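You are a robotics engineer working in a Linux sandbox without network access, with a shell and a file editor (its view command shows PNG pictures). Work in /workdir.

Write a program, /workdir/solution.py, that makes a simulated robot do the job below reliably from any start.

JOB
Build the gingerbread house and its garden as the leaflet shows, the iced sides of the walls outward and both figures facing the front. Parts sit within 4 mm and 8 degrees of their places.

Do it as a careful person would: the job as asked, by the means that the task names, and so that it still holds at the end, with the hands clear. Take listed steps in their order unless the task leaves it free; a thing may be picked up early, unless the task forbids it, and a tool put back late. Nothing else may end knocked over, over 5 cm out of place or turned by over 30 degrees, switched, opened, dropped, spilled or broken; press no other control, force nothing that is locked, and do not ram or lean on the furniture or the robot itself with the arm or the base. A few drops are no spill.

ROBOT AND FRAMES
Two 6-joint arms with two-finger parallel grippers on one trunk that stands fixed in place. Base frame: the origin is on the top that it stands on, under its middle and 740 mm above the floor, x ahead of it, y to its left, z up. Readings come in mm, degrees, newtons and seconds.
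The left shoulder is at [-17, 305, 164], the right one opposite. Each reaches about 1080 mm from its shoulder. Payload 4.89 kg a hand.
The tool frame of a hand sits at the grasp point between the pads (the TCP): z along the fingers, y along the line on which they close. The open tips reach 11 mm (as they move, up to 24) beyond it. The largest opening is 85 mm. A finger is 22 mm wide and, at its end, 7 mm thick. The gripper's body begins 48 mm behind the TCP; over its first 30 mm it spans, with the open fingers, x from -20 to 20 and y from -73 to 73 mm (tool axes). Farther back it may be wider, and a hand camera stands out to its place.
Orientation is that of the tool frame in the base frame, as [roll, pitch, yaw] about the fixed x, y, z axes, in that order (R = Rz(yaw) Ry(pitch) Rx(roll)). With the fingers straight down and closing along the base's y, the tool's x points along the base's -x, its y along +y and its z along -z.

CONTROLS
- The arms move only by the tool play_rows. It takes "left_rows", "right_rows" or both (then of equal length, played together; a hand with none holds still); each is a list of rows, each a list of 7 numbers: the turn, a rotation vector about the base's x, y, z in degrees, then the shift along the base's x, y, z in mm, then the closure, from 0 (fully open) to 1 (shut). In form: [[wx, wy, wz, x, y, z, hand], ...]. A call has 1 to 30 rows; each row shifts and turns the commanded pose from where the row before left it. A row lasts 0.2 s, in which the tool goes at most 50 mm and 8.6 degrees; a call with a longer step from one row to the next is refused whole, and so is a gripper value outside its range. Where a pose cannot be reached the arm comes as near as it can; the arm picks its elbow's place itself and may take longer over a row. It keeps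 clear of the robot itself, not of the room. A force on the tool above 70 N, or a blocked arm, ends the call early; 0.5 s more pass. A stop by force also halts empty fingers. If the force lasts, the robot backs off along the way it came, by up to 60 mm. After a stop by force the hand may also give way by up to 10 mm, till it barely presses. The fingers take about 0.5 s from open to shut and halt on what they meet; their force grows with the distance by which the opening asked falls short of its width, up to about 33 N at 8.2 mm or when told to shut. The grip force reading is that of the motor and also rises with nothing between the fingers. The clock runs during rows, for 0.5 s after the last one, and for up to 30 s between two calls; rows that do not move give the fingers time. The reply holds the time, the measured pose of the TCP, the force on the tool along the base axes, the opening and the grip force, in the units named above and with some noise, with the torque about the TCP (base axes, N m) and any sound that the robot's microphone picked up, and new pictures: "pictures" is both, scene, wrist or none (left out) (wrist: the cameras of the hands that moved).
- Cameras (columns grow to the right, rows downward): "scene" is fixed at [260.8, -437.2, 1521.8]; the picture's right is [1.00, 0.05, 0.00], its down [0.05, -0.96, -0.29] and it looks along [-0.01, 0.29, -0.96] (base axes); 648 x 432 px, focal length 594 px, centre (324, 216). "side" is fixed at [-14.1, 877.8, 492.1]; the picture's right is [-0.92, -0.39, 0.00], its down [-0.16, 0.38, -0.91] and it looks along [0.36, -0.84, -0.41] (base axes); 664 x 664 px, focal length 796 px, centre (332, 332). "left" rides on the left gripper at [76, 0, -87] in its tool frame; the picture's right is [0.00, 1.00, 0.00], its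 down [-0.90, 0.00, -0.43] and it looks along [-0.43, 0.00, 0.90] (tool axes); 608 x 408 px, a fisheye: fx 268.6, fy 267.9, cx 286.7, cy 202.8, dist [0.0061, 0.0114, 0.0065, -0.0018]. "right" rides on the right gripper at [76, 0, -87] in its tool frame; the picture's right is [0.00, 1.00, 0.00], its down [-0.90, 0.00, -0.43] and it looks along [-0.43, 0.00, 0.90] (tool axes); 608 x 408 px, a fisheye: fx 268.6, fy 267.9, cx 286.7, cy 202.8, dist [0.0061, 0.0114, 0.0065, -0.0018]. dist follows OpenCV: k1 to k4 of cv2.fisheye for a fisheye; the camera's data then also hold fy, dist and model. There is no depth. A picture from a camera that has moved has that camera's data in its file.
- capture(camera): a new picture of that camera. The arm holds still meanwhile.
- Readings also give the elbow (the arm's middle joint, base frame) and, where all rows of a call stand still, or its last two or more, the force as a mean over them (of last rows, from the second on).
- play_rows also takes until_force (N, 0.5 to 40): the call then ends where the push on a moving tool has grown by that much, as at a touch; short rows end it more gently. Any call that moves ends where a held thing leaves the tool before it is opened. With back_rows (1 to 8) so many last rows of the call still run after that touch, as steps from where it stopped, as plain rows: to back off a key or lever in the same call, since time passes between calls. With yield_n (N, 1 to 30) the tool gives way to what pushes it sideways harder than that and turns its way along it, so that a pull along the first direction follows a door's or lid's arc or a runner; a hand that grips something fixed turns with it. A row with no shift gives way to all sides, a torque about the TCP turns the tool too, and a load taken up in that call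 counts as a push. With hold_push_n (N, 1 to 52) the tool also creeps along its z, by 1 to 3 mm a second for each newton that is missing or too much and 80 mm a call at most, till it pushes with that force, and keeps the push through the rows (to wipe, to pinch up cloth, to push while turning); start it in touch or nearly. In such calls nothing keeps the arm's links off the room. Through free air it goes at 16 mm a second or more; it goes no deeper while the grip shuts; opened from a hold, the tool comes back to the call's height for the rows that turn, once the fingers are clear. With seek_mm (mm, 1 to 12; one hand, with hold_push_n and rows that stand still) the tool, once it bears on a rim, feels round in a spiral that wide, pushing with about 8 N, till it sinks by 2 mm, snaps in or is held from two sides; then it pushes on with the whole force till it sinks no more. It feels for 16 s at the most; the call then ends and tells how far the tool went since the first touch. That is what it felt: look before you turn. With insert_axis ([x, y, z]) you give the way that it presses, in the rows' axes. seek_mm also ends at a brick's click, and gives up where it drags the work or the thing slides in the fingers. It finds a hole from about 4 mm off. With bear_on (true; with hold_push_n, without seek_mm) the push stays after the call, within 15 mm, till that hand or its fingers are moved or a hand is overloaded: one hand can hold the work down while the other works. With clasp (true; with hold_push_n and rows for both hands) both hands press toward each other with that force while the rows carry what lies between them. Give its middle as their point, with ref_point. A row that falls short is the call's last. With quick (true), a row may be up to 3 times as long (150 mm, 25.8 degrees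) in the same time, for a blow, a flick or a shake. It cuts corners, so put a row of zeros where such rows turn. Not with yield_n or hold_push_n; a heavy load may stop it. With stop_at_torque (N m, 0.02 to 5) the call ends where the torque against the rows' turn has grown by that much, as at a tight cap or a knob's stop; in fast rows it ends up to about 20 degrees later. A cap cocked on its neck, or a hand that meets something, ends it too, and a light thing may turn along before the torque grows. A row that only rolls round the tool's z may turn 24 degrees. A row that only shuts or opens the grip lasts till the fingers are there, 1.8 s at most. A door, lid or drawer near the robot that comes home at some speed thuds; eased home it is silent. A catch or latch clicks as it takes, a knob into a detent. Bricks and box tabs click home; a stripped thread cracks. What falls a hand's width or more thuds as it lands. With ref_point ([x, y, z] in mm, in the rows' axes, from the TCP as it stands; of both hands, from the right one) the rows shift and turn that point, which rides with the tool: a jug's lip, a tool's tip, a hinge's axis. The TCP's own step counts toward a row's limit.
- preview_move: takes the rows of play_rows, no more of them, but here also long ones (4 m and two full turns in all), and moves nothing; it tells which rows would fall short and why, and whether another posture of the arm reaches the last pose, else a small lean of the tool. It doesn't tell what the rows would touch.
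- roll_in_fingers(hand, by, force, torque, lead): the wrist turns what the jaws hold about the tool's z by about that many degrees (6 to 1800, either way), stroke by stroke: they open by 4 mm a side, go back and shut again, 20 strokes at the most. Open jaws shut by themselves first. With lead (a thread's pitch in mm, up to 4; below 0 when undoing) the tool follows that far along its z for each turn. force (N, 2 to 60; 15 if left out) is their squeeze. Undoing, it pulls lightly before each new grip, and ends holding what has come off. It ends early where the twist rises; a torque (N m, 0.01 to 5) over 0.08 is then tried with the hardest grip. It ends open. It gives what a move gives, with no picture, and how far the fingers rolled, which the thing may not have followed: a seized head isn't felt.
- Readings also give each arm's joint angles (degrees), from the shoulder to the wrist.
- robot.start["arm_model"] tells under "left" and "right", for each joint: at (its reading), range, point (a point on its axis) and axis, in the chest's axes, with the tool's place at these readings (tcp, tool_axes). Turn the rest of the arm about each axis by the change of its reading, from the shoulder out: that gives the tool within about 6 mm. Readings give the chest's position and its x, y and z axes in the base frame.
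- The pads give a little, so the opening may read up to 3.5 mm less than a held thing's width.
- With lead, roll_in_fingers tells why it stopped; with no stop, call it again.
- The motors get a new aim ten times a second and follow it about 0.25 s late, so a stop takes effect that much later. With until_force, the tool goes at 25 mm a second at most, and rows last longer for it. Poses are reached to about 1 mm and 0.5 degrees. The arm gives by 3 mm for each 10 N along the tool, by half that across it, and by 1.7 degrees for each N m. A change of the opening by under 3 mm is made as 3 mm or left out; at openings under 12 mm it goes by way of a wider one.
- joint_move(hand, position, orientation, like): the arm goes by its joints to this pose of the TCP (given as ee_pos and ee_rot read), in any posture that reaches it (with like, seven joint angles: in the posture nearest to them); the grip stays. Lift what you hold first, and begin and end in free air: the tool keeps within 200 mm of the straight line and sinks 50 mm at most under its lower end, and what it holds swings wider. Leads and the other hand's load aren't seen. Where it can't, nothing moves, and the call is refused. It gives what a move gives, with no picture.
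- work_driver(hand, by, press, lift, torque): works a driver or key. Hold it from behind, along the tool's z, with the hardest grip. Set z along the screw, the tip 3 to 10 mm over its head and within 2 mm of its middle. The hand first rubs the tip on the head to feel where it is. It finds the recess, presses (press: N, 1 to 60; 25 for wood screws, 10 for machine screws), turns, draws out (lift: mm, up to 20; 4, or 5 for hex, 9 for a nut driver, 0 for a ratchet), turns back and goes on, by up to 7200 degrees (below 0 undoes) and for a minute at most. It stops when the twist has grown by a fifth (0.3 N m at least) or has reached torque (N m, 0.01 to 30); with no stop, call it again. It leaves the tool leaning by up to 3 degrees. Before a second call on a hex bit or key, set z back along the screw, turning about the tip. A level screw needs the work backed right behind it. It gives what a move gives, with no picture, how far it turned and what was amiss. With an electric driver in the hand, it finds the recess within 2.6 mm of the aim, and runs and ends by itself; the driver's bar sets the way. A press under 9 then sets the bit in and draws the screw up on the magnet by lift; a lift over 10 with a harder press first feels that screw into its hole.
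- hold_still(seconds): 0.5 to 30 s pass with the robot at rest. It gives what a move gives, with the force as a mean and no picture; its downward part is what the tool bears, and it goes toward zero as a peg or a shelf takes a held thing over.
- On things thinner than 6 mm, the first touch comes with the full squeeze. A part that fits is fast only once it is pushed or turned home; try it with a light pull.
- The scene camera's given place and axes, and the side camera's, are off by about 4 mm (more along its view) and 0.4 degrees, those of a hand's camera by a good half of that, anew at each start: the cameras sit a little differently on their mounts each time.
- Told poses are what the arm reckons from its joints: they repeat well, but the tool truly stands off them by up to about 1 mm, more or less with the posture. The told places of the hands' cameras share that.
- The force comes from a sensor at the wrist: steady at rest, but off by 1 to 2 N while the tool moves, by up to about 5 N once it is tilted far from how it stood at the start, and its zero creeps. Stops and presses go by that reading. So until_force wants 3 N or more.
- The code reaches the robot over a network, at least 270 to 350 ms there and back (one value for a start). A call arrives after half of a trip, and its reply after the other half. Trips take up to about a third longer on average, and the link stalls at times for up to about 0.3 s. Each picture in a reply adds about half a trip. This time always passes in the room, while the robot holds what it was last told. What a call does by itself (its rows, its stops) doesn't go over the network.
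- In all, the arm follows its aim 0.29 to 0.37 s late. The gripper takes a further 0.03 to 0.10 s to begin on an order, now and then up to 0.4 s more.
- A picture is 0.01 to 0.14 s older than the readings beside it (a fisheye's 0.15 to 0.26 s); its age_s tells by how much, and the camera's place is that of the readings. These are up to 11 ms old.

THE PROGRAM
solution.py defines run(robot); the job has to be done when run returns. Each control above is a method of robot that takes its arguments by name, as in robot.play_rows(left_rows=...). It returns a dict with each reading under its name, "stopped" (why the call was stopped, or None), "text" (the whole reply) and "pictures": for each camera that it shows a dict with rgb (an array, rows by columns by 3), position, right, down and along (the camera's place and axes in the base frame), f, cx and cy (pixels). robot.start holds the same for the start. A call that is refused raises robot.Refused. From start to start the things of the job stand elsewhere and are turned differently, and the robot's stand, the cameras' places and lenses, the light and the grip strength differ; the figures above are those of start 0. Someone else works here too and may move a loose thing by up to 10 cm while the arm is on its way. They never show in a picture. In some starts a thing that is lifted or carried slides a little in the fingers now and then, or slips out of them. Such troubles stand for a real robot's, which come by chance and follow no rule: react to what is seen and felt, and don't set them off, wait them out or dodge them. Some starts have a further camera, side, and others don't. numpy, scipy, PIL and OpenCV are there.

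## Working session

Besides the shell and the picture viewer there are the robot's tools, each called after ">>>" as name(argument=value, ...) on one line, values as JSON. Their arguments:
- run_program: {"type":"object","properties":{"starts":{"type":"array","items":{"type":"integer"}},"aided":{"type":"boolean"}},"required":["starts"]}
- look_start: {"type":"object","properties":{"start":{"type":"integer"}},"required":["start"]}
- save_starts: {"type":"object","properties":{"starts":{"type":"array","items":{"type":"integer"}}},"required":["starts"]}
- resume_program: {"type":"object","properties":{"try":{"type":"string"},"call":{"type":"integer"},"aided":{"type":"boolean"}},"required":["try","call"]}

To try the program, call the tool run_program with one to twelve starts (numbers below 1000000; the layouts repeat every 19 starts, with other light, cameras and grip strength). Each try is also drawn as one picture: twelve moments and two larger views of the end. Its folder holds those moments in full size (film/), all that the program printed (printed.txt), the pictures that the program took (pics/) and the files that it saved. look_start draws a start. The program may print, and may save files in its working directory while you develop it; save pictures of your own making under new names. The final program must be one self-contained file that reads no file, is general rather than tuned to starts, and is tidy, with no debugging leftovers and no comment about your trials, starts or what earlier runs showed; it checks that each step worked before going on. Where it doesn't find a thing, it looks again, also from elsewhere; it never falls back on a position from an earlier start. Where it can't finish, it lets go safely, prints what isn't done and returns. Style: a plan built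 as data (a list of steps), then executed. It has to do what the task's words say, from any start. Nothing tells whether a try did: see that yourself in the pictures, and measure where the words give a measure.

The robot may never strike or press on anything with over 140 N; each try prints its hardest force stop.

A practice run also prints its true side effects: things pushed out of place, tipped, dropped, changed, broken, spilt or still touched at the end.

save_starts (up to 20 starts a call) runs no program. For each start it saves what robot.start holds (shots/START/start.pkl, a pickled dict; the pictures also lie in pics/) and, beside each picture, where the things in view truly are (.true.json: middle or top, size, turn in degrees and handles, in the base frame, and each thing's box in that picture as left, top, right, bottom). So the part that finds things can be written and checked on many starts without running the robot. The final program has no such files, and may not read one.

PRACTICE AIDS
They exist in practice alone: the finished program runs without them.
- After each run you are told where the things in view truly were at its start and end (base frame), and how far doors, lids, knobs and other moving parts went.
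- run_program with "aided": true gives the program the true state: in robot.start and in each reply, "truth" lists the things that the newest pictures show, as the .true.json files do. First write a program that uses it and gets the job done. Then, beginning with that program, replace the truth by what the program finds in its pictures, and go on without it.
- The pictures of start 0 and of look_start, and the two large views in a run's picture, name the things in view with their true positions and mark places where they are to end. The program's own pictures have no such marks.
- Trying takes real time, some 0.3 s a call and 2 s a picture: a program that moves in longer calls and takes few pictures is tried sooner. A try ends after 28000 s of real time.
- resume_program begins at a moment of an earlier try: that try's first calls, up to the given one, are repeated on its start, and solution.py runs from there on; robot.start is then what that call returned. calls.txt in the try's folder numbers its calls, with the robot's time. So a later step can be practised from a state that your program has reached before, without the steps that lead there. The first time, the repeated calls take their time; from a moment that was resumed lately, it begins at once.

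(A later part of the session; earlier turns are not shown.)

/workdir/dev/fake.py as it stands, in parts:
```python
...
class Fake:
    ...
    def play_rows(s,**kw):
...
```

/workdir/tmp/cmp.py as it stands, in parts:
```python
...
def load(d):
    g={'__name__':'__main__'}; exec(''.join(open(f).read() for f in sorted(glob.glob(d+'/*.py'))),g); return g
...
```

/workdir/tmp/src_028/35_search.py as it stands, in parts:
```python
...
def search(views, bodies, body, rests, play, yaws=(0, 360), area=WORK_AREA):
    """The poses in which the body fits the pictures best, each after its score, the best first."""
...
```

```bash
cd /workdir; export OMP_NUM_THREADS=1; cat > dev/gs.py <<'E'
# every lollipop grip: ask -> width/force, with timing
import glob,re,sys,pickle
for d in sorted(sum((glob.glob(f'/workdir/runs/{a}_*') for a in sys.argv[1:]),[])):
    try: log=pickle.load(open(d+'/rec.pkl','rb'))
    except Exception: continue
    for l in open(d+'/log.txt'):
        m=re.search(r'\[(\d+).*pick (left|right) ([a-z ]+) \[.*grip (\d) tilt (\d+)',l)
        if not m or 'lolli' not in m[3]: continue
        c=int(m[1]); h=m[2]; out=[]; felt=False
        for i in range(c+1,min(c+40,len(log))):
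            n,kw,r=log[i]
            if n!='play_rows' or h+'_rows' not in kw: continue
            rows=kw[h+'_rows']
            if 'until_force' in kw and not felt: felt=True; continue
            if not felt: continue
            if any(abs(x)>1e-3 for row in rows for x in row[:6]):
                out.append(f"L{r[h+'_grip_width']}/{r[h+'_grasp_force']}"); break
            out.append(f"{rows[0][6]:.3f}>{r[h+'_grip_width']}/{r[h+'_grasp_force']}"+('!' if r['stopped'] else '')+f"({r['time']-log[i-1][2]['time']:.1f})")
        print(d[-11:-8],d[-2:],m[3][0],h[0],'g'+m[4],'t'+m[5],' '.join(out))
E
python dev/gs.py 028 027
```

```text
027 69 o l g2 t26 0.769>21.3/3.9(1.7) L21.3/3.2
027 69 o l g0 t10 0.769>20.5/1.3(1.7) 0.643>30.0/0.0(1.7) 0.775>20.5/1.9(1.8) 0.643>30.8/0.0(1.7) 0.781>20.0/5.3(2.0) L20.0/5.8
027 69 o l g0 t0 0.769>20.5/0.5(2.1) 0.643>30.5/0.1(1.7) 0.775>20.5/1.3(1.7) 0.643>30.8/0.1(1.8) 0.781>19.7/2.2!(1.9) L19.7/2.3
027 69 o l g0 t0 0.769>20.5/0.5(1.7) 0.643>30.5/0.1(1.7) 0.775>20.0/1.5(1.7) 0.643>30.8/0.1(1.7) 0.781>19.7/1.8!(1.9) 0.643>30.0/0.1(1.8) 0.788>19.7/2.8!(2.0) L19.2/3.0
027 69 o l g0 t10 0.769>20.0/0.1(1.8) 0.643>30.0/0.0(1.9) 0.775>19.7/0.8(1.7) 0.643>30.5/0.1(1.8) 0.781>19.7/2.4(1.7) L19.7/2.4
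027 69 p r g1 t50 0.769>20.5/0.9(1.7) 0.643>30.5/0.1(1.8) 0.775>19.7/0.0!(1.9) 0.643>30.5/0.1(1.7) 0.781>19.7/2.0(1.8) L19.7/1.7
027 70 o l g2 t37 0.769>21.2/4.0(1.8) L21.2/3.5
027 70 o l g1 t30 0.769>20.5/0.9(1.9) 0.643>30.2/0.0(1.7) 0.775>20.5/2.6(1.8) L20.5/2.3
027 70 o l g0 t0 0.769>20.5/0.1(2.0) 0.643>29.9/0.0(1.8) 0.775>20.2/1.7(1.8) 0.643>31.0/0.1(1.8) 0.781>20.2/2.1(1.8) L20.2/1.8
027 70 p r g1 t60 0.769>20.9/2.2(1.8) L20.9/2.2
027 70 p r g0 t0 0.769>20.5/1.8(1.8) 0.643>30.2/0.0(1.8) 0.775>20.5/2.3(1.8) L20.5/2.2
027 70 o l g0 t10 0.769>20.2/0.4!(1.8) 0.643>31.0/0.1(1.8) 0.775>19.4/1.9(1.8) 0.643>30.2/0.0(1.8) 0.781>19.4/2.4(1.8) L19.4/2.3
027 71 o l g0 t10 0.769>20.0/1.4(1.8) 0.643>30.0/0.1(1.8) 0.775>20.0/2.4(1.7) L20.0/2.1
027 71 p r g0 t0 0.769>20.0/0.8(1.8) 0.643>30.0/0.1(1.7) 0.775>20.0/1.7(1.8) 0.643>30.8/0.0(1.7) 0.781>18.8/1.0!(2.0) 0.643>30.8/0.0(1.7) 0.788>18.8/2.2(1.8) L18.8/2.4
027 71 p l g0 t10 0.769>19.6/0.1(1.8) 0.643>30.8/0.1(1.8) 0.775>19.6/1.4(1.7) 0.643>30.0/0.1(1.8) 0.781>19.6/2.1(1.9) L19.2/1.5
027 72 o l g2 t48 0.769>21.3/2.5(1.8) L21.3/3.2
027 72 p r g1 t50 0.769>21.3/2.8(1.7) L21.3/2.4
027 72 p l g0 t0 0.769>20.3/2.1(1.8) L20.3/1.2
027 72 o l g0 t0 0.769>20.3/1.5(1.7) 0.643>30.1/0.0(1.8) 0.775>20.3/2.3(1.7) L20.3/1.9
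027 73 o l g0 t10 0.769>20.1/0.8(1.9) 0.643>30.8/0.1(1.8) 0.775>20.1/2.5(1.8) L20.1/2.6
027 73 p l g1 t40 0.769>20.5/2.0(1.9) L20.5/2.0
027 74 o l g1 t60 0.769>20.8/3.0(1.7) L20.8/2.6
027 74 p r g0 t0 0.769>19.9/1.0(1.8) 0.643>30.0/0.0(1.7) 0.775>19.9/2.6(1.8) L19.9/2.3
027 74 o l g0 t0 0.769>20.8/1.5(1.8) 0.643>30.4/0.1(1.8) 0.775>19.2/0.3!(1.6) 0.643>30.0/0.0(1.8) 0.781>19.2/0.7(1.8) 0.643>30.0/0.0(1.7) 0.788>18.8/1.4(1.8) 0.643>30.4/0.0(1.8) 0.794>18.8/3.0(1.7) L18.8/1.9
027 74 o l g0 t0 0.769>19.9/1.6(1.8) 0.643>30.8/0.1(1.7) 0.775>19.9/2.7(1.8) L19.9/2.1
027 75 o l g2 t37 0.769>21.5/3.1(1.8) L21.5/2.4
027 75 p l g2 t24 L23.5/0.1
027 75 p l g0 t0 0.769>20.0/0.6(1.8) 0.643>30.0/0.1(1.8) 0.775>20.0/2.4(1.8) L20.0/1.9
027 75 p r g1 t30 0.769>20.0/1.9(1.8) 0.643>30.8/0.1(1.8) 0.775>20.0/2.5(1.7) L20.0/2.3
027 75 p r g1 t30 0.769>20.0/1.9(1.8) 0.643>30.8/0.1(1.8) 0.775>20.0/2.5(1.7) L20.0/2.3
027 76 o l g1 t50 0.769>20.4/1.2(1.7) 0.643>30.4/0.1(1.8) 0.775>20.0/0.8!(2.2) 0.643>30.0/0.0(1.7) 0.781>19.6/1.9!(2.2) 0.643>30.8/0.1(1.7) 0.788>19.6/4.1(1.8) L19.6/3.6
027 76 p r g2 t49 0.769>21.2/4.3(2.0) L21.2/4.7
027 76 o l g0 t10 0.769>20.0/1.0(1.8) 0.643>30.8/0.0(1.7) 0.775>20.0/1.1(1.9) 0.643>30.8/0.2(1.7) 0.781>19.6/2.4!(2.0) L19.6/2.1
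027 77 o l g2 t49 0.769>21.1/3.1(1.8) L21.1/3.8
027 77 o l g1 t40 0.769>20.4/1.4(1.9) 0.643>30.0/0.0(1.8) 0.775>20.0/2.9(1.9) L20.0/3.2
027 77 p l g1 t30 0.769>20.0/0.0!(1.8) 0.643>30.0/0.0(1.8) 0.775>19.2/1.2(1.9) 0.643>30.4/0.0(1.8) 0.781>19.2/2.5(1.8) L19.2/2.1
027 78 o l g0 t10 0.769>20.3/2.3(1.8) L20.3/2.0
027 78 p r g2 t48 0.769>21.4/4.5(1.6) L21.4/4.0
027 79 o l g1 t30 0.769>19.9/2.5(1.8) L19.9/1.7
027 79 o l g0 t0 0.769>20.4/0.5(1.8) 0.643>30.0/0.0(1.8) 0.775>19.9/2.2(1.7) L19.9/2.1
027 79 p l g1 t20 0.769>20.4/2.9(1.7) L20.4/2.8
027 79 o l g0 t0 0.769>20.4/2.6(1.8) L20.4/2.4
027 79 p l g0 t0 0.769>20.8/2.2(1.8) L20.4/1.8
027 79 o l g0 t0 0.769>20.4/1.4(1.6) 0.643>30.0/0.1(1.8) 0.775>19.9/2.8(1.7) L19.9/2.3
027 80 o r g1 t50 0.769>20.8/2.7(1.8) L20.8/3.0
027 80 p r g1 t40 0.769>20.5/1.9(1.9) 0.643>30.0/0.1(1.8) 0.775>20.0/2.5(1.9) L20.0/2.6
027 80 o l g0 t10 0.769>20.5/0.6(1.8) 0.643>30.5/0.1(1.8) 0.775>20.5/1.8(1.9) 0.643>30.0/0.0(1.8) 0.781>20.5/2.1(1.9) L20.5/2.7
027 80 o l g0 t0 0.769>20.8/2.0(1.8) L20.8/2.5
027 80 p l g0 t0 0.769>20.5/1.1(1.8) 0.643>30.5/0.1(2.0) 0.775>19.2/0.0!(2.4) 0.643>30.0/0.1(1.8) 0.781>18.5/1.0(1.8) 0.643>30.5/0.1(1.8) 0.788>18.8/0.5(1.8) 0.643>30.5/0.0(1.9) 0.794>18.5/1.3(1.9) 0.643>30.0/0.0(1.8) 0.800>18.5/2.7(1.8) L18.5/2.3
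027 80 o l g0 t0 0.769>20.8/2.5(1.8) L20.8/2.9
028 81 o l g1 t40 0.769>20.0/0.8(1.8) 0.643>30.0/0.1(1.8) 0.775>20.0/1.6(1.8) 0.643>30.8/0.0(1.8) 0.781>20.0/2.6(1.9) L20.0/2.9
028 81 p r g2 t49 0.769>21.6/3.6(1.8) L21.1/3.5
028 81 p r g0 t10 0.769>20.4/0.8(1.8) 0.643>30.0/0.0(1.8) 0.775>20.0/1.7(1.8) 0.643>30.8/0.0(1.9) 0.781>19.2/1.6!(2.3) 0.643>30.8/0.0(1.8) 0.788>18.8/1.8(1.9) 0.643>30.8/0.1(1.9) 0.794>18.8/2.7(2.0) L18.8/2.6
028 81 p l g0 t0 0.769>19.6/0.4(1.8) 0.643>30.4/0.2(2.2) 0.775>19.6/0.2(1.9) 0.643>30.4/0.0(1.9) 0.781>19.2/1.4(1.8) 0.643>30.0/0.2(1.8) 0.788>19.2/2.2(1.8) L19.2/2.5
028 82 o l g0 t10 0.769>20.4/2.6(1.8) L20.4/2.8
028 82 p r g1 t60 0.769>20.4/1.0(1.9) 0.643>30.0/0.0(1.8) 0.775>19.9/2.4(1.8) L19.9/2.4
028 82 p r g0 t0 0.769>20.4/2.2(1.7) L20.4/2.1
028 83 o l g2 t48 0.769>20.3/2.0!(2.3) L20.3/2.1
028 83 p r g3 t0 0.769>20.8/2.4!(2.1) L20.8/3.0
028 83 p r g1 t30 0.769>20.0/1.3(1.7) 0.643>30.7/0.1(1.8) 0.775>20.0/2.0(1.8) L20.0/2.1
028 84 o l g1 t50 0.769>20.4/2.8(1.8) L20.4/1.4
028 84 p r g3 t31 0.769>20.9/4.4(1.6) L20.9/4.5
028 84 o l g0 t0 0.769>20.4/1.2(1.8) 0.643>30.4/0.1(1.8) 0.775>19.6/8.6(1.9) L19.6/8.5
028 84 o l g0 t0 0.769>20.4/1.3(1.8) 0.643>30.0/0.0(2.1) 0.775>20.4/3.1(1.8) L20.4/3.0
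028 84 p l g0 t0 0.769>20.4/2.3(1.9) L20.4/3.5
028 85 o l g1 t50 0.769>20.3/1.3(1.7) 0.643>30.1/0.1(1.7) 0.775>19.9/3.0(1.8) L19.9/2.4
028 85 p r g1 t30 0.769>19.9/1.4(1.7) 0.643>30.1/0.1(1.7) 0.775>19.9/3.0(1.7) L19.9/2.6
028 86 o l g2 t36 0.769>21.1/2.7(1.8) L21.1/2.5
028 86 o l g1 t50 0.769>20.3/0.7(1.8) 0.643>30.1/0.1(2.0) 0.775>20.0/1.4(1.8) 0.643>30.7/0.0(1.8) 0.781>20.0/1.7(1.8) 0.643>30.7/0.1(1.8) 0.788>19.5/3.5(1.8) L19.5/4.5
028 86 p r g3 t48 0.769>21.1/2.3(1.8) L21.1/2.9
028 86 o l g0 t10 0.769>20.3/1.9(1.9) 0.643>30.1/0.0(1.5) 0.775>20.3/1.9(1.8) 0.643>30.1/0.1(1.8) 0.781>20.3/4.1(2.5) L20.3/4.0
028 86 p r g0 t0 0.769>20.8/0.8(2.0) 0.643>30.4/0.1(1.8) 0.775>20.3/1.3(1.9) 0.643>30.1/0.0(1.8) 0.781>20.3/3.5(1.8) L20.3/3.4
028 87 o l g0 t0 0.769>20.4/1.9(1.8) 0.643>30.0/0.1(1.9) 0.775>20.4/2.8(1.8) L20.4/2.1
028 87 p l g2 t26 0.769>21.1/4.2(2.1) L21.1/4.2
028 87 p l g1 t40 0.769>20.4/1.6(1.8) 0.643>30.0/0.1(1.8) 0.775>20.0/2.9(1.9) L20.0/2.7
028 87 p r g0 t0 0.769>20.4/1.2(1.8) 0.643>30.0/0.2(1.8) 0.775>20.4/2.1(1.9) L20.4/1.8
028 88 o l g2 t26 0.769>21.2/4.4(1.8) L21.2/4.6
028 88 p r g1 t50 0.769>20.5/1.8(1.7) 0.643>29.9/0.1(1.7) 0.775>20.5/3.3(2.2) L20.5/3.2
028 88 p r g0 t0 0.769>20.5/0.5(1.7) 0.643>29.9/0.0(1.7) 0.775>20.0/2.5(1.8) L20.0/2.5
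028 88 o l g0 t0 0.769>20.5/1.1(1.8) 0.643>29.9/0.0(1.7) 0.775>20.5/2.7(1.7) L20.5/2.6
028 89 o l g2 t49 0.769>21.2/4.3(1.8) L21.2/4.7
028 89 o l g1 t40 0.769>20.4/2.5(1.8) L20.4/2.0
028 89 p r g1 t50 0.769>21.2/3.0(1.8) L21.2/3.6
028 90 o l g0 t10 0.769>20.4/2.5(1.9) L20.4/2.2
028 90 p r g0 t0 0.769>20.4/2.0(1.9) L20.4/2.1
028 90 p l g0 t0 0.769>20.4/1.3(1.8) 0.643>30.7/0.0(1.9) 0.775>20.0/2.3(1.9) L20.0/2.4
028 90 p l g0 t10 0.769>20.4/2.1(1.8) L20.4/1.8
028 90 p l g0 t0 0.769>20.7/1.1(1.9) 0.643>30.3/0.1(1.9) 0.775>20.4/1.9(1.9) 0.643>30.0/0.0(1.9) 0.781>18.5/0.1!(2.0) 0.643>30.3/0.0(1.7) 0.788>18.5/0.0(1.9) 0.643>30.3/0.1(1.9) 0.794>18.1/1.6(1.8) 0.643>30.7/0.0(1.9) 0.800>18.1/2.3(1.9) L18.1/2.3
028 90 p l g0 t0 0.769>19.6/0.0(1.8) 0.643>30.3/0.0(1.9) 0.775>19.6/0.0(2.0) 0.643>30.3/0.1(1.8) 0.781>18.9/0.4(1.9) 0.643>30.3/0.0(1.9) 0.788>18.5/1.5(1.9) 0.643>30.0/0.0(1.9) 0.794>18.5/1.1(1.8) 0.643>30.3/0.0(1.9) 0.800>17.0/0.0!(2.0) 0.643>30.3/0.0(2.1) 0.806>17.0/2.6(1.8) L17.0/1.7
028 90 o l g0 t0 0.769>20.4/0.3(1.9) 0.643>30.0/0.0(1.8) 0.775>20.0/1.8(2.0) 0.643>30.7/0.0(1.9) 0.781>20.0/2.7(1.8) L20.0/2.7
028 91 o l g2 t48 0.769>21.3/2.7(1.8) L21.3/3.0
028 91 p r g1 t40 0.769>20.8/2.4(1.8) L20.8/1.9
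028 91 p l g0 t0 0.769>20.0/0.9(2.1) 0.643>29.9/0.0(1.6) 0.775>20.0/2.0(1.8) L20.0/1.9
028 91 o l g0 t0 0.769>20.0/0.8!(1.8) 0.643>30.7/0.0(1.8) 0.775>20.0/1.6(1.9) 0.643>30.4/0.0(1.8) 0.781>20.0/2.4(1.8) L20.0/1.9
028 91 o l g0 t0 0.769>20.0/1.4(1.8) 0.643>30.7/0.1(1.7) 0.775>20.0/1.7(1.8) 0.643>30.4/0.1(1.7) 0.781>19.5/2.5(1.8) L19.5/2.6
028 94 o l g1 t50 0.769>20.4/2.5(1.8) L20.4/2.3
028 94 o l g0 t0 0.769>20.4/0.5(1.8) 0.643>30.0/0.0(1.8) 0.775>20.0/1.8(1.5) 0.643>30.7/0.0(1.8) 0.781>18.9/0.2!(1.8) 0.643>30.0/0.0(1.8) 0.788>18.9/1.6(1.7) 0.643>30.3/0.0(1.8) 0.794>18.9/3.1(1.7) L18.9/2.0
028 94 p r g1 t20 0.769>20.4/1.8(1.7) 0.643>30.0/0.2(1.8) 0.775>20.0/2.5(1.7) L20.0/1.9
028 94 p r g1 t50 0.769>20.0/0.9!(1.7) 0.643>30.7/0.0(1.8) 0.775>20.0/1.8(1.7) 0.643>30.3/0.1(1.8) 0.781>20.0/3.4(1.8) L20.0/3.2
```

```bash
cd /workdir; export OMP_NUM_THREADS=1; grep -n "pick .*purple\|grip 1[0-9]\|stopped" runs/028_start90/log.txt | cut -c1-170 | tail -32; sed -n 636,656p runs/028_start90/calls.txt | cut -c1-200
```

```text
97:[153 p58 t412]    stopped: stopped in row 7 (left hand): the force on the tool changed by as much as was asked; the commanded pose now lies on the row's line, as far a
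112:[176 p68 t495]    grip 13.9 -> 15.9 7.0
132:[204 p80 t569]    grip 13.9 -> 15.9 5.1
230:[346 p138 t936]    stopped: stopped in row 20 (right hand): the force on the tool changed by as much as was asked; the commanded pose now lies on the row's line, as f
266:[402 p158 t1071]    stopped: stopped in row 8 (right hand): the force on the tool changed by as much as was asked; the commanded pose now lies on the row's line, as f
279:[420 p166 t1137]    grip 19.5 -> 20.4 2.5
303:[448 p178 t1216]   pick right purple lollipop [ 245.8 -208.4   55.7    2.8   -2.3  -84. ] grip 0 tilt 0 tool in part [   0.7    0.8   16.3 -179.7    3.6   54. ]
307:[457 p180 t1269]    grip 19.5 -> 20.4 2.0
330:[488 p191 t1342]    stopped: stopped in row 8 (right hand): the held thing left the tool; the commanded pose is now the measured one [-1.5, -0.1, 0.1]
331:[488 p191 t1342] SETBACK the right arm did not arrive (stopped in row 8 (right hand): the held thing left the tool; the commanded pose is now the measured one)
376:[572 p221 t1590]   pick left purple lollipop [222.2  46.3  59.6  -1.1  -6.3 -90. ] grip 0 tilt 0 tool in part [   1.8   -0.3   16.3  178.9   -6.3 -179.9]
380:[581 p223 t1643]    grip 19.5 -> 20.4 1.3
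381:[583 p223 t1647]    grip 19.0 -> 20.0 2.3
398:[603 p232 t1695]   pick left purple lollipop [225.8  39.7  59.4  -6.8   2.4 -90.2] grip 0 tilt 10 tool in part [  0.    0.8  16.3 179.4   2.8  74.9]
402:[612 p234 t1746]    grip 19.5 -> 20.4 2.1
419:[632 p243 t1790]   pick left purple lollipop [217.9  37.5  59.5   4.4   5.7 -89.8] grip 0 tilt 0 tool in part [  -1.6    1.3   16.2 -179.     7.1  150.1]
423:[640 p245 t1838]    grip 19.5 -> 20.7 1.1
424:[642 p245 t1841]    grip 19.0 -> 20.4 1.9
425:[644 p245 t1845]    stopped: stopped in row 3 (left hand): the held thing left the tool; the commanded pose is now the measured one [0.3, 0.0, 1.2]
426:[648 p245 t1852]    grip 17.5 -> 18.1 1.6
427:[650 p245 t1856]    grip 17.0 -> 18.1 2.3
448:[672 p255 t1907]   pick left purple lollipop [225.5  39.   59.4  -6.1   4.  -90.2] grip 0 tilt 0 tool in part [  -1.1   -1.7   16.2 -179.6    7.2 -119.9]
452:[686 p257 t1965]    grip 18.0 -> 18.5 1.5
453:[688 p257 t1969]    grip 17.5 -> 18.5 1.1
454:[690 p257 t1973]    stopped: stopped in row 3 (left hand): the held thing left the tool; the commanded pose is now the measured one [0.3, -0.3, 1.1]
455:[692 p257 t1977]    grip 16.5 -> 17.0 2.6
483:[742 p274 t2126]    grip 19.0 -> 20.0 1.8
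484:[744 p274 t2130]    grip 18.5 -> 20.0 2.7
636 1829.0 s play_rows
637 1829.4 s capture
638 1832.4 s play_rows
639 1835.6 s play_rows
640 1837.5 s play_rows
641 1839.4 s play_rows
642 1841.3 s play_rows
643 1843.2 s play_rows
644 1845.2 s play_rows
645 1846.9 s play_rows
646 1848.8 s play_rows
647 1850.7 s play_rows
648 1852.5 s play_rows
649 1854.4 s play_rows
650 1856.3 s play_rows
651 1859.0 s play_rows
652 1864.2 s play_rows
653 1864.5 s capture
654 1867.5 s play_rows
655 1867.8 s capture
656 1871.7 s play_rows
```

```bash
cd /workdir; cat > dev/exp_head.py <<'E'
import numpy as np
def cl(o): return float(np.interp(o, [0, 8.9, 25.1, 42.4, 85.2], [1, 0.9, 0.7, 0.5, 0]))
def go(robot, *os):
    t=go.t
    r = robot.play_rows(left_rows=[[0,0,0,0,0,0,cl(o)] for o in os]); go.t=r['time']
    go.r=r
    return r['left_grip_width'], r['left_grasp_force'], bool(r['stopped']), round(r['time']-t,1)
go.t=0
def fmt(x): return f"{x[0]}/{x[1]}{'!' if x[2] else ''}"
E
cat dev/exp_head.py > solution.py; cat >> solution.py <<'E'
def run(robot):
    for ask in (19.5,19.0,18.5,18.0):
        out=[]
        for k in range(12):
            go(robot,30,30,30); a=go(robot,23.5,23.5); x=go(robot,ask,ask,ask); out.append(f'{a[0]}>'+fmt(x))
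            if x[2] and not getattr(run,'said',0): run.said=1; print(go.r['text'][:600])
        print('two-stage',ask,' '.join(out))
E
cp tmp/src_028/00_head.py /tmp/x 2>/dev/null
```

```text
(no output)
```

>>> resume_program(try="028_start90", call=639)

```text
start 90: the program ran to its end; ended at 2096 s after 144 calls; force stops 0; side effects: gb lolly1 broken; gb lolly1 is still touched; picture: runs/029_start90/film.png
truly, at the start (base frame, mm): iced house board middle [255.0, 150.0, 13.0], turned -90.0 degrees; gingerbread gable middle [347.0, 393.0, 60.0], turned -90.0 degrees; gingerbread gable middle [345.0, -95.0, 60.0], turned -90.0 degrees; gingerbread wall middle [301.0, 371.0, 36.0], turned -90.0 degrees; gingerbread wall middle [299.0, -73.0, 36.0], turned -90.0 degrees; forked tree half middle [301.0, 455.0, 38.0], turned -90.0 degrees; forked tree half middle [299.0, -157.0, 38.0], turned -90.0 degrees; pointed tree half middle [347.0, 505.0, 46.0], turned -90.0 degrees; pointed tree half middle [345.0, -207.0, 46.0], turned -90.0 degrees; gingerbread man middle [301.0, 517.0, 40.0], turned -90.0 degrees; snowman biscuit middle [299.0, -219.0, 41.0], turned -90.0 degrees; biscuit fence middle [197.0, 501.0, 26.0], turned -90.0 degrees; biscuit fence middle [195.0, -203.0, 26.0], turned -90.0 degrees; gingerbread roof panel middle [231.0, 387.0, 20.0], turned 89.0 degrees; lollipop middle [249.0, 509.0, 37.0], turned -90.0 degrees; gingerbread roof panel middle [191.0, -91.0, 20.0], turned -90.0 degrees
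truly, at the end (base frame, mm): iced house board middle [255.0, 150.0, 13.0], turned -90.0 degrees; gingerbread gable middle [340.0, 150.0, 64.0], turned 90.0 degrees; gingerbread gable middle [243.0, 150.0, 64.0], turned -90.0 degrees; gingerbread wall middle [291.0, 196.0, 40.0], turned 180.0 degrees; gingerbread wall middle [291.0, 103.0, 40.0], turned 0.0 degrees; forked tree half middle [307.0, 258.0, 42.0], turned 180.0 degrees; forked tree half middle [307.0, 42.0, 42.0], turned 0.0 degrees; pointed tree half middle [307.0, 257.0, 50.0], turned 90.0 degrees; pointed tree half middle [307.0, 42.0, 50.0], turned -90.0 degrees; gingerbread man middle [197.0, 184.0, 44.0], turned -90.0 degrees; snowman biscuit middle [197.0, 110.0, 45.0], turned -90.0 degrees; biscuit fence middle [165.0, 53.0, 30.0], turned 90.0 degrees; biscuit fence middle [165.0, 246.0, 30.0], turned 90.0 degrees; gingerbread roof panel middle [291.0, 113.0, 100.0], turned 180.0 degrees; lollipop middle [224.0, 259.0, 41.0], turned 164.0 degrees; gingerbread roof panel middle [291.0, 186.0, 100.0], turned 180.0 degrees
two-stage 19.5 24.1>20.7/1.3 24.4>20.4/2.7 24.1>20.7/1.3 23.3>20.4/2.1 24.1>20.7/1.1 23.3>20.4/2.5 24.1>20.7/1.6 23.3>20.4/2.6 24.1>20.4/1.1 24.4>20.4/1.9 24.1>20.4/1.3 24.4>20.4/2.2
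time: 1932.2
left_ee_pos: [217.0, 36.6, 73.8]
left_ee_rot: [-179.9, 0.2, 60.1]
left_ft_force: [0.1, 0.0, 0.9]
left_mean force: [0.13, 0.12, 1.08]
left_wrist_torque: [-0.01, 0.02, 0.01]
left_grip_width: 19.2
left_grasp_force: 0.1
left_joint angles: [48.7, 1.4, 0.0, 132.8, 134.2, 89.8, -71.2]
left_elbow: [62.1, 408.1, 588.8]
right_ee_pos: [212.3, -59.5, 131.2]
right_ee_rot: [-111.5, -5.0, 19.4]
right_ft_force: [-2.0, 0.9, -1.6]
right_mean force: [-2.03, 0.78, -1.56]
right_wrist_torque: [0.09, 0.01, -0.29]
right_grip_width: 22.9
right_grasp_force: 0.0
right_joint angles: [2.9, -14.7, 0.0, 155.0, 
two-stage 19.0 24.1>20.4/3.4 23.7>20.4/3.0 23.7>20.4/3.4 23.7>20.4/3.0 23.7>20.4/4.0 23.7>19.2/0.1! 24.1>19.2/0.1 24.1>19.2/0.0 24.1>19.2/0.1 24.1>19.2/0.1 24.1>19.2/0.1 24.1>19.2/0.0
two-stage 18.5 24.1>19.2/0.0 24.1>19.2/0.1 24.1>19.2/0.1 24.1>19.2/0.1 24.1>19.2/0.0 24.1>19.2/0.1 24.1>19.2/0.0 24.1>19.2/0.1 24.1>19.2/0.1 24.1>19.2/0.0 24.1>19.2/0.0 24.1>19.2/0.1
two-stage 18.0 24.1>18.5/1.0 24.4>18.9/0.7 23.7>18.9/0.5 23.7>18.5/1.9 24.1>18.5/0.7 24.4>18.9/0.7 23.7>18.9/0.5 23.7>18.5/2.2 24.1>18.5/0.9 24.4>18.9/0.4 23.7>18.9/0.0 23.7>18.5/2.2
```

```bash
cd /workdir; cat dev/exp_head.py > solution.py; cat >> solution.py <<'E'
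def run(robot):
    print(go(robot,30))
E
sed -n 303,376p runs/028_start90/log.txt | cut -c1-210
```

```text
[448 p178 t1216]   pick right purple lollipop [ 245.8 -208.4   55.7    2.8   -2.3  -84. ] grip 0 tilt 0 tool in part [   0.7    0.8   16.3 -179.7    3.6   54. ]
[452 p179 t1258]    fit 1 tray 0.61/640 [ 0.2  0.   0.   0.  -0.  -0. ]; purple lollipop 0.77/23 [-0.3 -0.8  0.4 -1.1 -1.5  0. ] cpu 0.2
[454 p180 t1261]    fit 2 tray 0.59/1385 [-0.  -0.1 -0.   0.  -0.  -0. ]; purple lollipop 0.78/64 [-0.  -0.1 -0.3 -1.1 -0.6  0. ] cpu 0.3
[456 p180 t1267]    felt [-1.1, -0.4, 0.5]
[457 p180 t1269]    grip 19.5 -> 20.4 2.0
[464 p183 t1287]    fit 3 board 0.85/1538 [ 0.3  0.2 -0.   0.   0.   0. ]; tray 0.73/439 [-0.3 -0.2 -0.  -0.  -0.   0.1]; wall 0.67/108 ; forked tree half 0.68/247 ; pointed tree half 0.74/295 ; snowman 0.78/10
[464 p183 t1287]     lead 3.9
[464 p183 t1287]     lead 4.1
[464 p183 t1287]    held doubt [stem] True 3 turned 4.6 w 20.4 2.4 on board [108.9 -34.1 100.2   3.4   3.4 -45.9] cpu 2.3
[465 p183 t1293]    felt [-1.8, -0.8, 0.2]
[467 p185 t1293]    fit 2 board 0.78/914 [-0.1  0.  -0.   0.  -0.   0.1]; tray 0.80/355 [-0.   0.3  0.  -0.   0.  -0. ]; gable 0.56/12 ; wall 0.64/115 ; forked tree half 0.67/145 ; pointed tree half 0.74/182 ; 
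[467 p185 t1293]    held  [ 0. -0.  0. -0. -0.  0.] w 20.4 1.5 on board [107.6 -34.6  79.6  -0.2  -0.  -45.5] cpu 1.3
[468 p185 t1298]    felt [-1.4, -1.0, 0.8]
[470 p187 t1298]    fit 2 board 0.74/781 [-0.   0.2  0.  -0.  -0.   0. ]; tray 0.78/332 [-0.1  0.4 -0.   0.  -0.   0. ]; gable 0.53/12 ; wall 0.65/84 ; forked tree half 0.64/156 ; pointed tree half 0.75/187 ; s
[470 p187 t1298]    held  [-0.1  0.  -0.  -0.  -0.   0. ] w 20.4 1.6 on board [107.9 -33.   59.    0.2  -0.2 -44.9] cpu 1.2
[471 p187 t1303]    felt [-1.9, -0.4, 0.7]
[477 p189 t1311]    fit 2 board 0.85/963 [-0.1 -0.1 -0.   0.   0.  -0.1]; tray 0.82/351 [-0.  -0.2 -0.  -0.  -0.   0. ]; gable 0.51/12 ; wall 0.68/99 ; forked tree half 0.70/134 ; pointed tree half 0.74/172 ; s
[477 p189 t1311]   LEAN purple lollipop r 3.6 z 0.0 0.77/56 2
[477 p189 t1311]   placed purple lollipop off by [-3.5  0.4  0.  -0.6 -5.   0. ]
[477 p189 t1311] STEP left fence 0
[477 p189 t1311]   chose left fence [165.3 245.9  12.1  -0.1  -0.  -90. ] cost 4.8 cpu 1
[477 p189 t1311]   pick right fence [ 194.9 -202.5    7.7    0.     0.   -90.1] grip 0 tilt 0 tool in part [ -0.    0.   40.9 180.    0.  180. ]
[480 p190 t1324]    fit 1 tray 0.62/654 [ 0.1 -0.5 -0.  -0.   0.  -0. ]; fence 1.28/88 [ 0.5 -0.2 -0.1 -0.2 -0.3 -0. ] cpu 0.2
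[482 p191 t1328]    fit 2 tray 0.60/1464 [-0.1  0.3  0.  -0.   0.  -0. ]; fence 1.25/192 [ 0.5  0.1 -0.6  0.2 -0.4 -0.1] cpu 0.4
[484 p191 t1334]    felt [-1.5, -0.3, 0.2]
[485 p191 t1336]    grip 6.5 -> 6.7 0.8
[487 p191 t1340]    grip 6.45 -> 6.7 3.5
[488 p191 t1342]    stopped: stopped in row 8 (right hand): the held thing left the tool; the commanded pose is now the measured one [-1.5, -0.1, 0.1]
[488 p191 t1342] SETBACK the right arm did not arrive (stopped in row 8 (right hand): the held thing left the tool; the commanded pose is now the measured one)
[505 p195 t1385] survey lost [] cpu 4
[505 p195 t1385]        board [255.  149.4  -0.1  -0.1   0.  -90.1]
[505 p195 t1385]        tray [255.4 434.4  -0.2   0.   -0.1 -90. ]
[505 p195 t1385]        tray [ 252.5 -137.2   -0.4    0.     0.   -90.3]
[505 p195 t1385]        leaflet [428.7 210.7   0.    0.   -0.  -97.6]
[505 p195 t1385] STEP left fence 1
[511 p197 t1415]    fit 2 board 0.69/863 [-0.4  0.1 -0.   0.  -0.  -0. ]; tray 0.60/415 [-1.4 -0.   0.  -0.  -0.  -0.2]; gingerbread man 0.67/254 ; gable 0.74/251 ; orange lollipop 0.54/36  cpu 0.7
[511 p197 t1415]    held doubt [-0.2 -0.1 10.   0.1  0.6  0.2] w 6.7 3.6 on board [-96.4 -89.6  40.3  -0.1   0.5 179.7] cpu 3.7
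[512 p197 t1423]    felt [-2.0, -0.4, -0.2]
[514 p199 t1423]    fit 2 board 0.69/811 [ 0.1  0.2 -0.   0.  -0.   0. ]; tray 0.62/404 [ 0.1  0.2  0.  -0.   0.   0.1]; gingerbread man 0.68/275 ; gable 0.74/269 ; orange lollipop 0.56/36  cpu 0.8
[514 p199 t1423]    held  [-0.1  0.   0.4 -0.   0.1  0. ] w 6.7 3.5 on board [ -95.6  -90.5   27.1    0.     0.2 -179.9] cpu 1.0
[515 p199 t1427]    felt [-1.4, -0.7, 0.4]
[517 p201 t1427]    fit 2 board 0.70/782 [-0.  -0.2 -0.   0.  -0.  -0. ]; tray 0.60/398 [-0.3  0.   0.  -0.   0.   0. ]; gingerbread man 0.68/287 ; gable 0.72/268 ; orange lollipop 0.49/42  cpu 0.8
[517 p201 t1427]    held  [-0.1  0.   0.  -0.  -0.2  0. ] w 6.7 3.1 on board [ -96.2  -90.1   11.8    0.1   -0.1 -179.9] cpu 0.9
[521 p203 t1434]    fit 2 board 0.77/902 [-0.2  0.  -0.   0.  -0.   0. ]; tray 0.63/500 [-0.1 -0.2  0.  -0.  -0.   0.1]; fence 0.96/231 [ 0.   0.1 -0.4 -0.3 -0.   0.4]; gingerbread man 0.74/224 ; gable 0.79/230
[521 p203 t1434]   placed left fence off by [ 0.   0.1 -0.4 -0.3 -0.   0.4]
[521 p203 t1434] STEP right fence 0
[521 p203 t1434]   chose right fence [165.   54.   12.1  -0.1   0.  -90.1] cost 6.8 cpu 0
[521 p203 t1434]   pick left fence [197.5 502.2   7.7   0.   -0.1 -90. ] grip 2 tilt 24 tool in part [   0.     3.2   31.1 -180.   -24.   -90. ]
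[526 p204 t1456]    fit 1 tray 0.80/471 [ 1.2  0.   0.   0.   0.  -0. ]; fence 1.21/78 [ 0.2 -0.2 -0.5 -0.   0.   0.1] cpu 0.2
[528 p205 t1460]    fit 2 tray 0.81/809 [ 0.3 -0.1  0.   0.   0.  -0.1]; fence 1.02/232 [-0.1 -0.1 -0.1 -0.4  0.1  0. ] cpu 0.4
[530 p205 t1466]    felt [0.3, -2.3, 2.1]
[531 p205 t1468]    grip 70.0 -> 71.0 4.5
[538 p207 t1493]    fit 2 board 0.79/1196 [ 0.6 -0.1 -0.  -0.  -0.  -0. ]; tray 0.68/811 [-0.3 -0.1 -0.  -0.  -0.   0.1]; gable 0.81/156 ; snowman 0.72/112 ; purple lollipop 0.42/85  cpu 0.7
[538 p207 t1493]    held doubt [-0.3 -0.3  1.1  0.1  0.4 -0. ] w 71.0 4.8 on board [ 95.5 -88.4  49.4  -0.3  -0.1 180. ] cpu 3.9
[539 p207 t1500]    felt [-0.1, 2.0, -1.3]
[541 p209 t1500]    fit 2 board 0.74/1202 [-0.1  0.1 -0.   0.   0.   0. ]; tray 0.68/603 [-0.2  0.2  0.   0.  -0.  -0. ]; gable 0.79/198 ; snowman 0.68/130 ; purple lollipop 0.40/92  cpu 0.8
[541 p209 t1500]    held  [-0.1 -0.  -0.1  0.  -0.1 -0.3] w 71.0 4.6 on board [  95.5  -90.6   27.6    0.2    0.1 -179.7] cpu 1.0
[542 p209 t1505]    felt [0.6, 1.4, 0.9]
[544 p211 t1505]    fit 2 board 0.75/1251 [ 0.1  0.1  0.   0.  -0.  -0. ]; tray 0.69/492 [ 0.  -0.1 -0.   0.  -0.   0. ]; gable 0.78/216 ; snowman 0.72/145 ; purple lollipop 0.39/97  cpu 0.7
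[544 p211 t1505]    held  [-0.1  0.2  0.1 -0.4 -0.3  0.1] w 71.8 5.2 on board [  96.5  -90.1   12.4    0.1    0.2 -180. ] cpu 0.9
[548 p213 t1512]    fit 2 board 0.77/1232 [-0. -0.  0. -0. -0.  0.]; tray 0.74/605 [ 0.1 -0.   0.   0.   0.  -0. ]; fence 1.07/314 [ 0.4  1.7  0.2  2.1 -0.2 -0. ]; gable 0.81/196 ; snowman 0.58/187 ; purple lol
[548 p213 t1512]   placed right fence off by [ 0.4  1.7  0.2  2.1 -0.2 -0. ]
[564 p217 t1560] survey lost [] cpu 4
[564 p217 t1560]        board [255.4 149.6   0.1  -0.1   0.  -90. ]
[564 p217 t1560]        tray [255.5 434.3  -0.1   0.   -0.1 -90. ]
[564 p217 t1560]        tray [ 252.8 -137.    -0.4    0.     0.   -90.3]
[564 p217 t1560]        leaflet [429.1 211.    0.1   0.    0.  -97.7]
[568 p219 t1574]    fit 2 board 0.70/777 [-0.2  0.1 -0.  -0.  -0.  -0.1]; tray 0.73/102 [-0.3  0.8 -0.   0.   0.   0.2]; wall 0.71/115 ; forked tree half 0.59/216 ; pointed tree half 0.68/217 ; gingerbread man 
[568 p219 t1574]   LEAN orange lollipop r 3.5 z 0.0 0.67/78 2
[572 p221 t1590]    fit 2 board 0.78/601 [-0.1 -0.  -0.  -0.   0.   0. ]; tray 0.80/991 [ 0.4  0.2 -0.   0.  -0.  -0. ]; fence 0.94/223 ; gable 0.41/34 ; wall 0.52/84 ; forked tree half 0.64/277 ; pointed tree 
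[572 p221 t1590]   LEAN purple lollipop r 4.5 z 0.0 0.71/74 2
[572 p221 t1590] STEP purple lollipop 1
[572 p221 t1590]   chose purple lollipop [221.5  41.8  59.6  -0.1   0.  -90.1] cost 2.4 cpu 45
[572 p221 t1590]   pick left purple lollipop [222.2  46.3  59.6  -1.1  -6.3 -90. ] grip 0 tilt 0 tool in part [   1.8   -0.3   16.3  178.9   -6.3 -179.9]
```

>>> resume_program(try="028_start90", call=639)

```text
start 90: the program ran to its end; ended at 1837 s after 1 calls; force stops 0; side effects: none; picture: runs/030_start90/film.png
truly, at the start (base frame, mm): iced house board middle [255.0, 150.0, 13.0], turned -90.0 degrees; gingerbread gable middle [347.0, 393.0, 60.0], turned -90.0 degrees; gingerbread gable middle [345.0, -95.0, 60.0], turned -90.0 degrees; gingerbread wall middle [301.0, 371.0, 36.0], turned -90.0 degrees; gingerbread wall middle [299.0, -73.0, 36.0], turned -90.0 degrees; forked tree half middle [301.0, 455.0, 38.0], turned -90.0 degrees; forked tree half middle [299.0, -157.0, 38.0], turned -90.0 degrees; pointed tree half middle [347.0, 505.0, 46.0], turned -90.0 degrees; pointed tree half middle [345.0, -207.0, 46.0], turned -90.0 degrees; gingerbread man middle [301.0, 517.0, 40.0], turned -90.0 degrees; snowman biscuit middle [299.0, -219.0, 41.0], turned -90.0 degrees; biscuit fence middle [197.0, 501.0, 26.0], turned -90.0 degrees; biscuit fence middle [195.0, -203.0, 26.0], turned -90.0 degrees; gingerbread roof panel middle [231.0, 387.0, 20.0], turned 89.0 degrees; lollipop middle [249.0, 509.0, 37.0], turned -90.0 degrees; gingerbread roof panel middle [191.0, -91.0, 20.0], turned -90.0 degrees
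truly, at the end (base frame, mm): iced house board middle [255.0, 150.0, 13.0], turned -90.0 degrees; gingerbread gable middle [340.0, 150.0, 64.0], turned 90.0 degrees; gingerbread gable middle [243.0, 150.0, 64.0], turned -90.0 degrees; gingerbread wall middle [291.0, 103.0, 40.0], turned 0.0 degrees; forked tree half middle [307.0, 258.0, 42.0], turned 180.0 degrees; forked tree half middle [307.0, 42.0, 42.0], turned 0.0 degrees; pointed tree half middle [307.0, 257.0, 50.0], turned 90.0 degrees; pointed tree half middle [307.0, 42.0, 50.0], turned -90.0 degrees; gingerbread man middle [197.0, 184.0, 44.0], turned -90.0 degrees; snowman biscuit middle [197.0, 110.0, 45.0], turned -90.0 degrees; biscuit fence middle [165.0, 54.0, 30.0], turned 90.0 degrees; biscuit fence middle [165.0, 246.0, 30.0], turned 90.0 degrees; gingerbread roof panel middle [291.0, 113.0, 100.0], turned 180.0 degrees; lollipop middle [223.0, 259.0, 41.0], turned 165.0 degrees; gingerbread roof panel middle [291.0, 186.0, 100.0], turned 180.0 degrees; lollipop middle [219.0, 40.0, 41.0], turned 176.0 degrees
(30.0, 0.0, False, 1836.9)
```

```bash
cd /workdir; cat dev/exp_head.py > solution.py; cat >> solution.py <<'E'
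def run(robot):
    for ask in (19.5,19.0):
        out=[]
        for k in range(12):
            go(robot,30,30,30); a=go(robot,23.5,23.5); x=go(robot,ask,ask,ask); out.append(fmt(x))
            if x[2]: print(go.r['text'][-700:]); break
        print('two-stage',ask,' '.join(out))
    go(robot,30,30,30); robot.hold_still(seconds=20)
E
```

```text
(no output)
```

>>> resume_program(try="028_start90", call=639)

```text
start 90: the program ran to its end; ended at 1955 s after 56 calls; force stops 0; side effects: gb lolly1 broken; picture: runs/031_start90/film.png
truly, at the start (base frame, mm): iced house board middle [255.0, 150.0, 13.0], turned -90.0 degrees; gingerbread gable middle [347.0, 393.0, 60.0], turned -90.0 degrees; gingerbread gable middle [345.0, -95.0, 60.0], turned -90.0 degrees; gingerbread wall middle [301.0, 371.0, 36.0], turned -90.0 degrees; gingerbread wall middle [299.0, -73.0, 36.0], turned -90.0 degrees; forked tree half middle [301.0, 455.0, 38.0], turned -90.0 degrees; forked tree half middle [299.0, -157.0, 38.0], turned -90.0 degrees; pointed tree half middle [347.0, 505.0, 46.0], turned -90.0 degrees; pointed tree half middle [345.0, -207.0, 46.0], turned -90.0 degrees; gingerbread man middle [301.0, 517.0, 40.0], turned -90.0 degrees; snowman biscuit middle [299.0, -219.0, 41.0], turned -90.0 degrees; biscuit fence middle [197.0, 501.0, 26.0], turned -90.0 degrees; biscuit fence middle [195.0, -203.0, 26.0], turned -90.0 degrees; gingerbread roof panel middle [231.0, 387.0, 20.0], turned 89.0 degrees; lollipop middle [249.0, 509.0, 37.0], turned -90.0 degrees; gingerbread roof panel middle [191.0, -91.0, 20.0], turned -90.0 degrees
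truly, at the end (base frame, mm): iced house board middle [255.0, 150.0, 13.0], turned -90.0 degrees; gingerbread gable middle [340.0, 150.0, 64.0], turned 90.0 degrees; gingerbread gable middle [243.0, 150.0, 64.0], turned -90.0 degrees; gingerbread wall middle [291.0, 103.0, 40.0], turned 0.0 degrees; forked tree half middle [307.0, 258.0, 42.0], turned 180.0 degrees; forked tree half middle [307.0, 42.0, 42.0], turned 0.0 degrees; pointed tree half middle [307.0, 257.0, 50.0], turned 90.0 degrees; pointed tree half middle [307.0, 42.0, 50.0], turned -90.0 degrees; gingerbread man middle [197.0, 184.0, 44.0], turned -90.0 degrees; snowman biscuit middle [197.0, 110.0, 45.0], turned -90.0 degrees; biscuit fence middle [165.0, 53.0, 30.0], turned 90.0 degrees; biscuit fence middle [165.0, 246.0, 30.0], turned 90.0 degrees; gingerbread roof panel middle [291.0, 113.0, 100.0], turned 180.0 degrees; lollipop middle [224.0, 259.0, 41.0], turned 165.0 degrees; gingerbread roof panel middle [291.0, 186.0, 100.0], turned 180.0 degrees; lollipop middle [219.0, 39.0, 41.0], turned 176.0 degrees
two-stage 19.5 20.7/1.3 20.4/2.7 20.7/1.3 20.4/2.1 20.7/1.1 20.4/2.5 20.7/1.6 20.4/2.6 20.4/1.1 20.4/1.9 20.4/1.3 20.4/2.2
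.7, 1.4, 0.0, 132.8, 134.2, 89.8, -71.2]
left_elbow: [62.1, 408.1, 588.8]
right_ee_pos: [212.3, -59.5, 131.2]
right_ee_rot: [-111.5, -5.0, 19.4]
right_ft_force: [-2.0, 0.9, -1.6]
right_mean force: [-2.03, 0.78, -1.56]
right_wrist_torque: [0.09, 0.01, -0.29]
right_grip_width: 22.9
right_grasp_force: 0.0
right_joint angles: [2.9, -14.7, 0.0, 155.0, 107.8, 25.6, 139.3]
right_elbow: [-47.8, -418.1, 575.0]
left joints allow a turn about the tool's z of: [100.0, -240.0]
chest position: [-0.1, -0.0, 164.0]
chest axes: [[1.0, 0.0, 0.0], [0.0, 1.0, 0.0], [0.0, 0.0, 1.0]]
head pan, tilt: [19.3, 68.8]
stopped in row 3 (left hand): the held thing left the tool; the commanded pose is now the measured one
two-stage 19.0 20.4/3.4 20.4/3.0 20.4/3.4 20.4/3.0 20.4/4.0 19.2/0.1!
```

```bash
cd /workdir; cat > dev/gs2.py <<'E'
import glob,re,sys,collections,numpy as np
S=collections.defaultdict(list)
for d in sorted(sum((glob.glob(f'/workdir/runs/{a}_*') for a in sys.argv[1:]),[])):
    cur=None
    if not glob.glob(d+'/log.txt'): continue
    for l in open(d+'/log.txt'):
        m=re.search(r'pick (left|right) ([a-z ]+) \[.*grip (\d) tilt (\d+)',l)
        if m: cur=(m[2].split()[-1] if 'lolli' in m[2] else m[2],m[3])
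        m=re.search(r'grip ([\d.]+) -> ([\d.]+) ([\d.]+)',l)
        if m and cur: S[(cur if float(m[1])>8 else ('faces',''),float(m[1]))].append((float(m[2]),float(m[3])))
for k in sorted(S):
    a=np.array(S[k]); hi=a[a[:,1]>7.5]
    print(k,len(a),'w',np.percentile(a[:,0],[0,50,100]).round(1),'F',np.percentile(a[:,1],[0,25,50,75,100]).round(1),' '.join(f'{w}/{f}' for w,f in hi[:8]),len(hi))
E
python dev/gs2.py 019 027 028
```

```text
(('candy stick', '0'), 8.2) 1 w [8.8 8.8 8.8] F [3.4 3.4 3.4 3.4 3.4]  0
(('candy stick', '0'), 8.5) 1 w [8.8 8.8 8.8] F [1.7 1.7 1.7 1.7 1.7]  0
(('candy stick', '0'), 8.8) 11 w [8.4 9.2 9.6] F [ 2.7 10.  12.6 14.6 17.8] 9.1/17.8 9.5/9.3 9.3/14.6 9.2/17.8 9.2/12.6 9.2/14.7 9.1/11.4 9.6/10.6 9
(('candy stick', '0'), 9.1) 36 w [ 8.8  9.6 10.1] F [ 1.3  2.8  3.6  4.6 19.8] 9.3/14.2 8.8/19.8 9.4/17.1 3
(('faces', ''), 6.3) 2 w [6.8 6.8 6.8] F [2.1 2.2 2.3 2.4 2.5]  0
(('faces', ''), 6.35) 20 w [6.7 6.8 6.9] F [1.7 2.3 2.7 3.2 3.7]  0
(('faces', ''), 6.4) 161 w [6.6 6.8 7.2] F [1.3 2.7 3.2 3.8 5.4]  0
(('faces', ''), 6.45) 277 w [5.5 6.8 7.2] F [ 0.7  1.9  2.5  3.  33.1] 5.5/33.1 1
(('faces', ''), 6.5) 288 w [4.8 6.8 7.3] F [ 0.6  2.2  3.1  3.8 32.7] 6.4/20.5 4.8/32.7 6.4/21.3 3
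(('fence', '1'), 68.2) 1 w [68.8 68.8 68.8] F [2.5 2.5 2.5 2.5 2.5]  0
(('fence', '1'), 69.2) 1 w [71.4 71.4 71.4] F [5. 5. 5. 5. 5.]  0
(('fence', '1'), 70.0) 2 w [70.8 71.3 71.8] F [0.8 1.4 2.  2.5 3.1]  0
(('fence', '2'), 67.6) 2 w [68.3 68.4 68.4] F [2.4 2.6 2.7 2.8 3. ]  0
(('fence', '2'), 68.2) 2 w [68.3 68.8 69.2] F [0.9 1.4 1.8 2.2 2.7]  0
(('fence', '2'), 68.8) 2 w [69.2 69.4 69.5] F [1.9 2.1 2.3 2.6 2.8]  0
(('fence', '2'), 69.4) 4 w [69.5 71.2 71.3] F [1.8 3.9 4.7 4.9 5.1]  0
(('fence', '2'), 70.0) 23 w [71.  71.5 71.8] F [2.8 3.2 3.8 4.2 4.9]  0
(('lollipop', '0'), 16.5) 1 w [17. 17. 17.] F [2.6 2.6 2.6 2.6 2.6]  0
(('lollipop', '0'), 17.0) 2 w [18.1 18.3 18.5] F [2.3 2.4 2.5 2.6 2.7]  0
(('lollipop', '0'), 17.5) 8 w [17.9 18.5 18.9] F [1.1 1.5 2.6 2.8 3.1]  0
(('lollipop', '0'), 18.0) 14 w [18.4 18.8 20. ] F [0.7 1.5 2.2 2.6 3.7]  0
(('lollipop', '0'), 18.5) 31 w [18.5 19.7 20.5] F [0.7 1.7 2.1 2.5 5.3]  0
(('lollipop', '0'), 19.0) 52 w [19.4 20.  20.5] F [0.7 1.6 1.9 2.4 8.6] 19.6/8.6 1
(('lollipop', '0'), 19.5) 58 w [19.9 20.4 20.9] F [0.6 0.9 1.4 2.  2.6]  0
(('lollipop', '0'), 21.7) 3 w [20.4 20.5 20.8] F [1.6 1.9 2.2 2.2 2.3]  0
(('lollipop', '1'), 18.0) 2 w [19.5 19.6 19.6] F [3.5 3.6 3.8 4.  4.1]  0
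(('lollipop', '1'), 18.5) 11 w [19.1 20.  20. ] F [1.7 2.  2.2 2.6 3.4]  0
(('lollipop', '1'), 19.0) 26 w [19.2 20.  20.5] F [0.8 1.6 2.4 2.6 3.3]  0
(('lollipop', '1'), 19.5) 47 w [19.9 20.4 21.3] F [0.6 1.3 1.8 2.6 4.3]  0
(('lollipop', '1'), 21.7) 11 w [20.4 20.8 21.3] F [1.8 2.4 2.8 3.  3.8]  0
(('lollipop', '2'), 18.0) 1 w [19.2 19.2 19.2] F [2.7 2.7 2.7 2.7 2.7]  0
(('lollipop', '2'), 18.5) 1 w [19.5 19.5 19.5] F [1.1 1.1 1.1 1.1 1.1]  0
(('lollipop', '2'), 19.0) 1 w [20. 20. 20.] F [0.9 0.9 0.9 0.9 0.9]  0
(('lollipop', '2'), 19.5) 19 w [20.3 21.2 21.6] F [1.5 2.9 3.6 4.2 4.5]  0
(('lollipop', '2'), 21.7) 12 w [20.3 21.2 21.6] F [2.3 3.  3.4 3.6 4.4]  0
(('lollipop', '3'), 19.5) 3 w [20.8 20.9 21.1] F [2.3 2.3 2.4 3.4 4.4]  0
(('lollipop', '3'), 21.7) 2 w [20.9 21.  21.1] F [3.1 3.3 3.6 3.8 4. ]  0
(('roof panel', '0'), 13.3) 1 w [15.2 15.2 15.2] F [5.8 5.8 5.8 5.8 5.8]  0
(('roof panel', '0'), 13.9) 58 w [15.1 15.9 16.1] F [2.9 4.9 5.7 6.8 9.2] 15.6/8.5 15.2/9.2 15.5/8.4 15.2/7.9 4
(('roof panel', '1'), 13.9) 11 w [15.2 15.6 16. ] F [3.7 4.4 5.5 5.8 7.2]  0
(('roof panel', '2'), 13.9) 7 w [15.  15.6 16. ] F [4.8 5.2 6.1 6.9 8.2] 15.3/8.2 1
(('roof panel', '3'), 73.0) 1 w [72.8 72.8 72.8] F [5.4 5.4 5.4 5.4 5.4]  0
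(('snowman', '1'), 20.6) 1 w [25.6 25.6 25.6] F [13. 13. 13. 13. 13.] 25.6/13.0 1
```

```bash
cd /workdir; cat dev/exp_head.py > solution.py; cat >> solution.py <<'E'
def run(robot):
    for name,pre,ask,n in (('direct',None,19.8,16),('two',23.2,19.5,30),('direct',None,19.5,30),('two',23.0,19.25,24),('direct',None,19.25,24)):
        out=[]
        for k in range(n):
            a=go(robot,30,30,30)
            if pre: a=go(robot,pre,pre)
            x=go(robot,ask,ask,ask); m=robot.hold_still(seconds=1); out.append(fmt(x)+f"|{m['left_grasp_force']}")
        print(name,ask,' '.join(out))
    go(robot,30,30,30); robot.hold_still(seconds=5)
E
```

```text
(no output)
```

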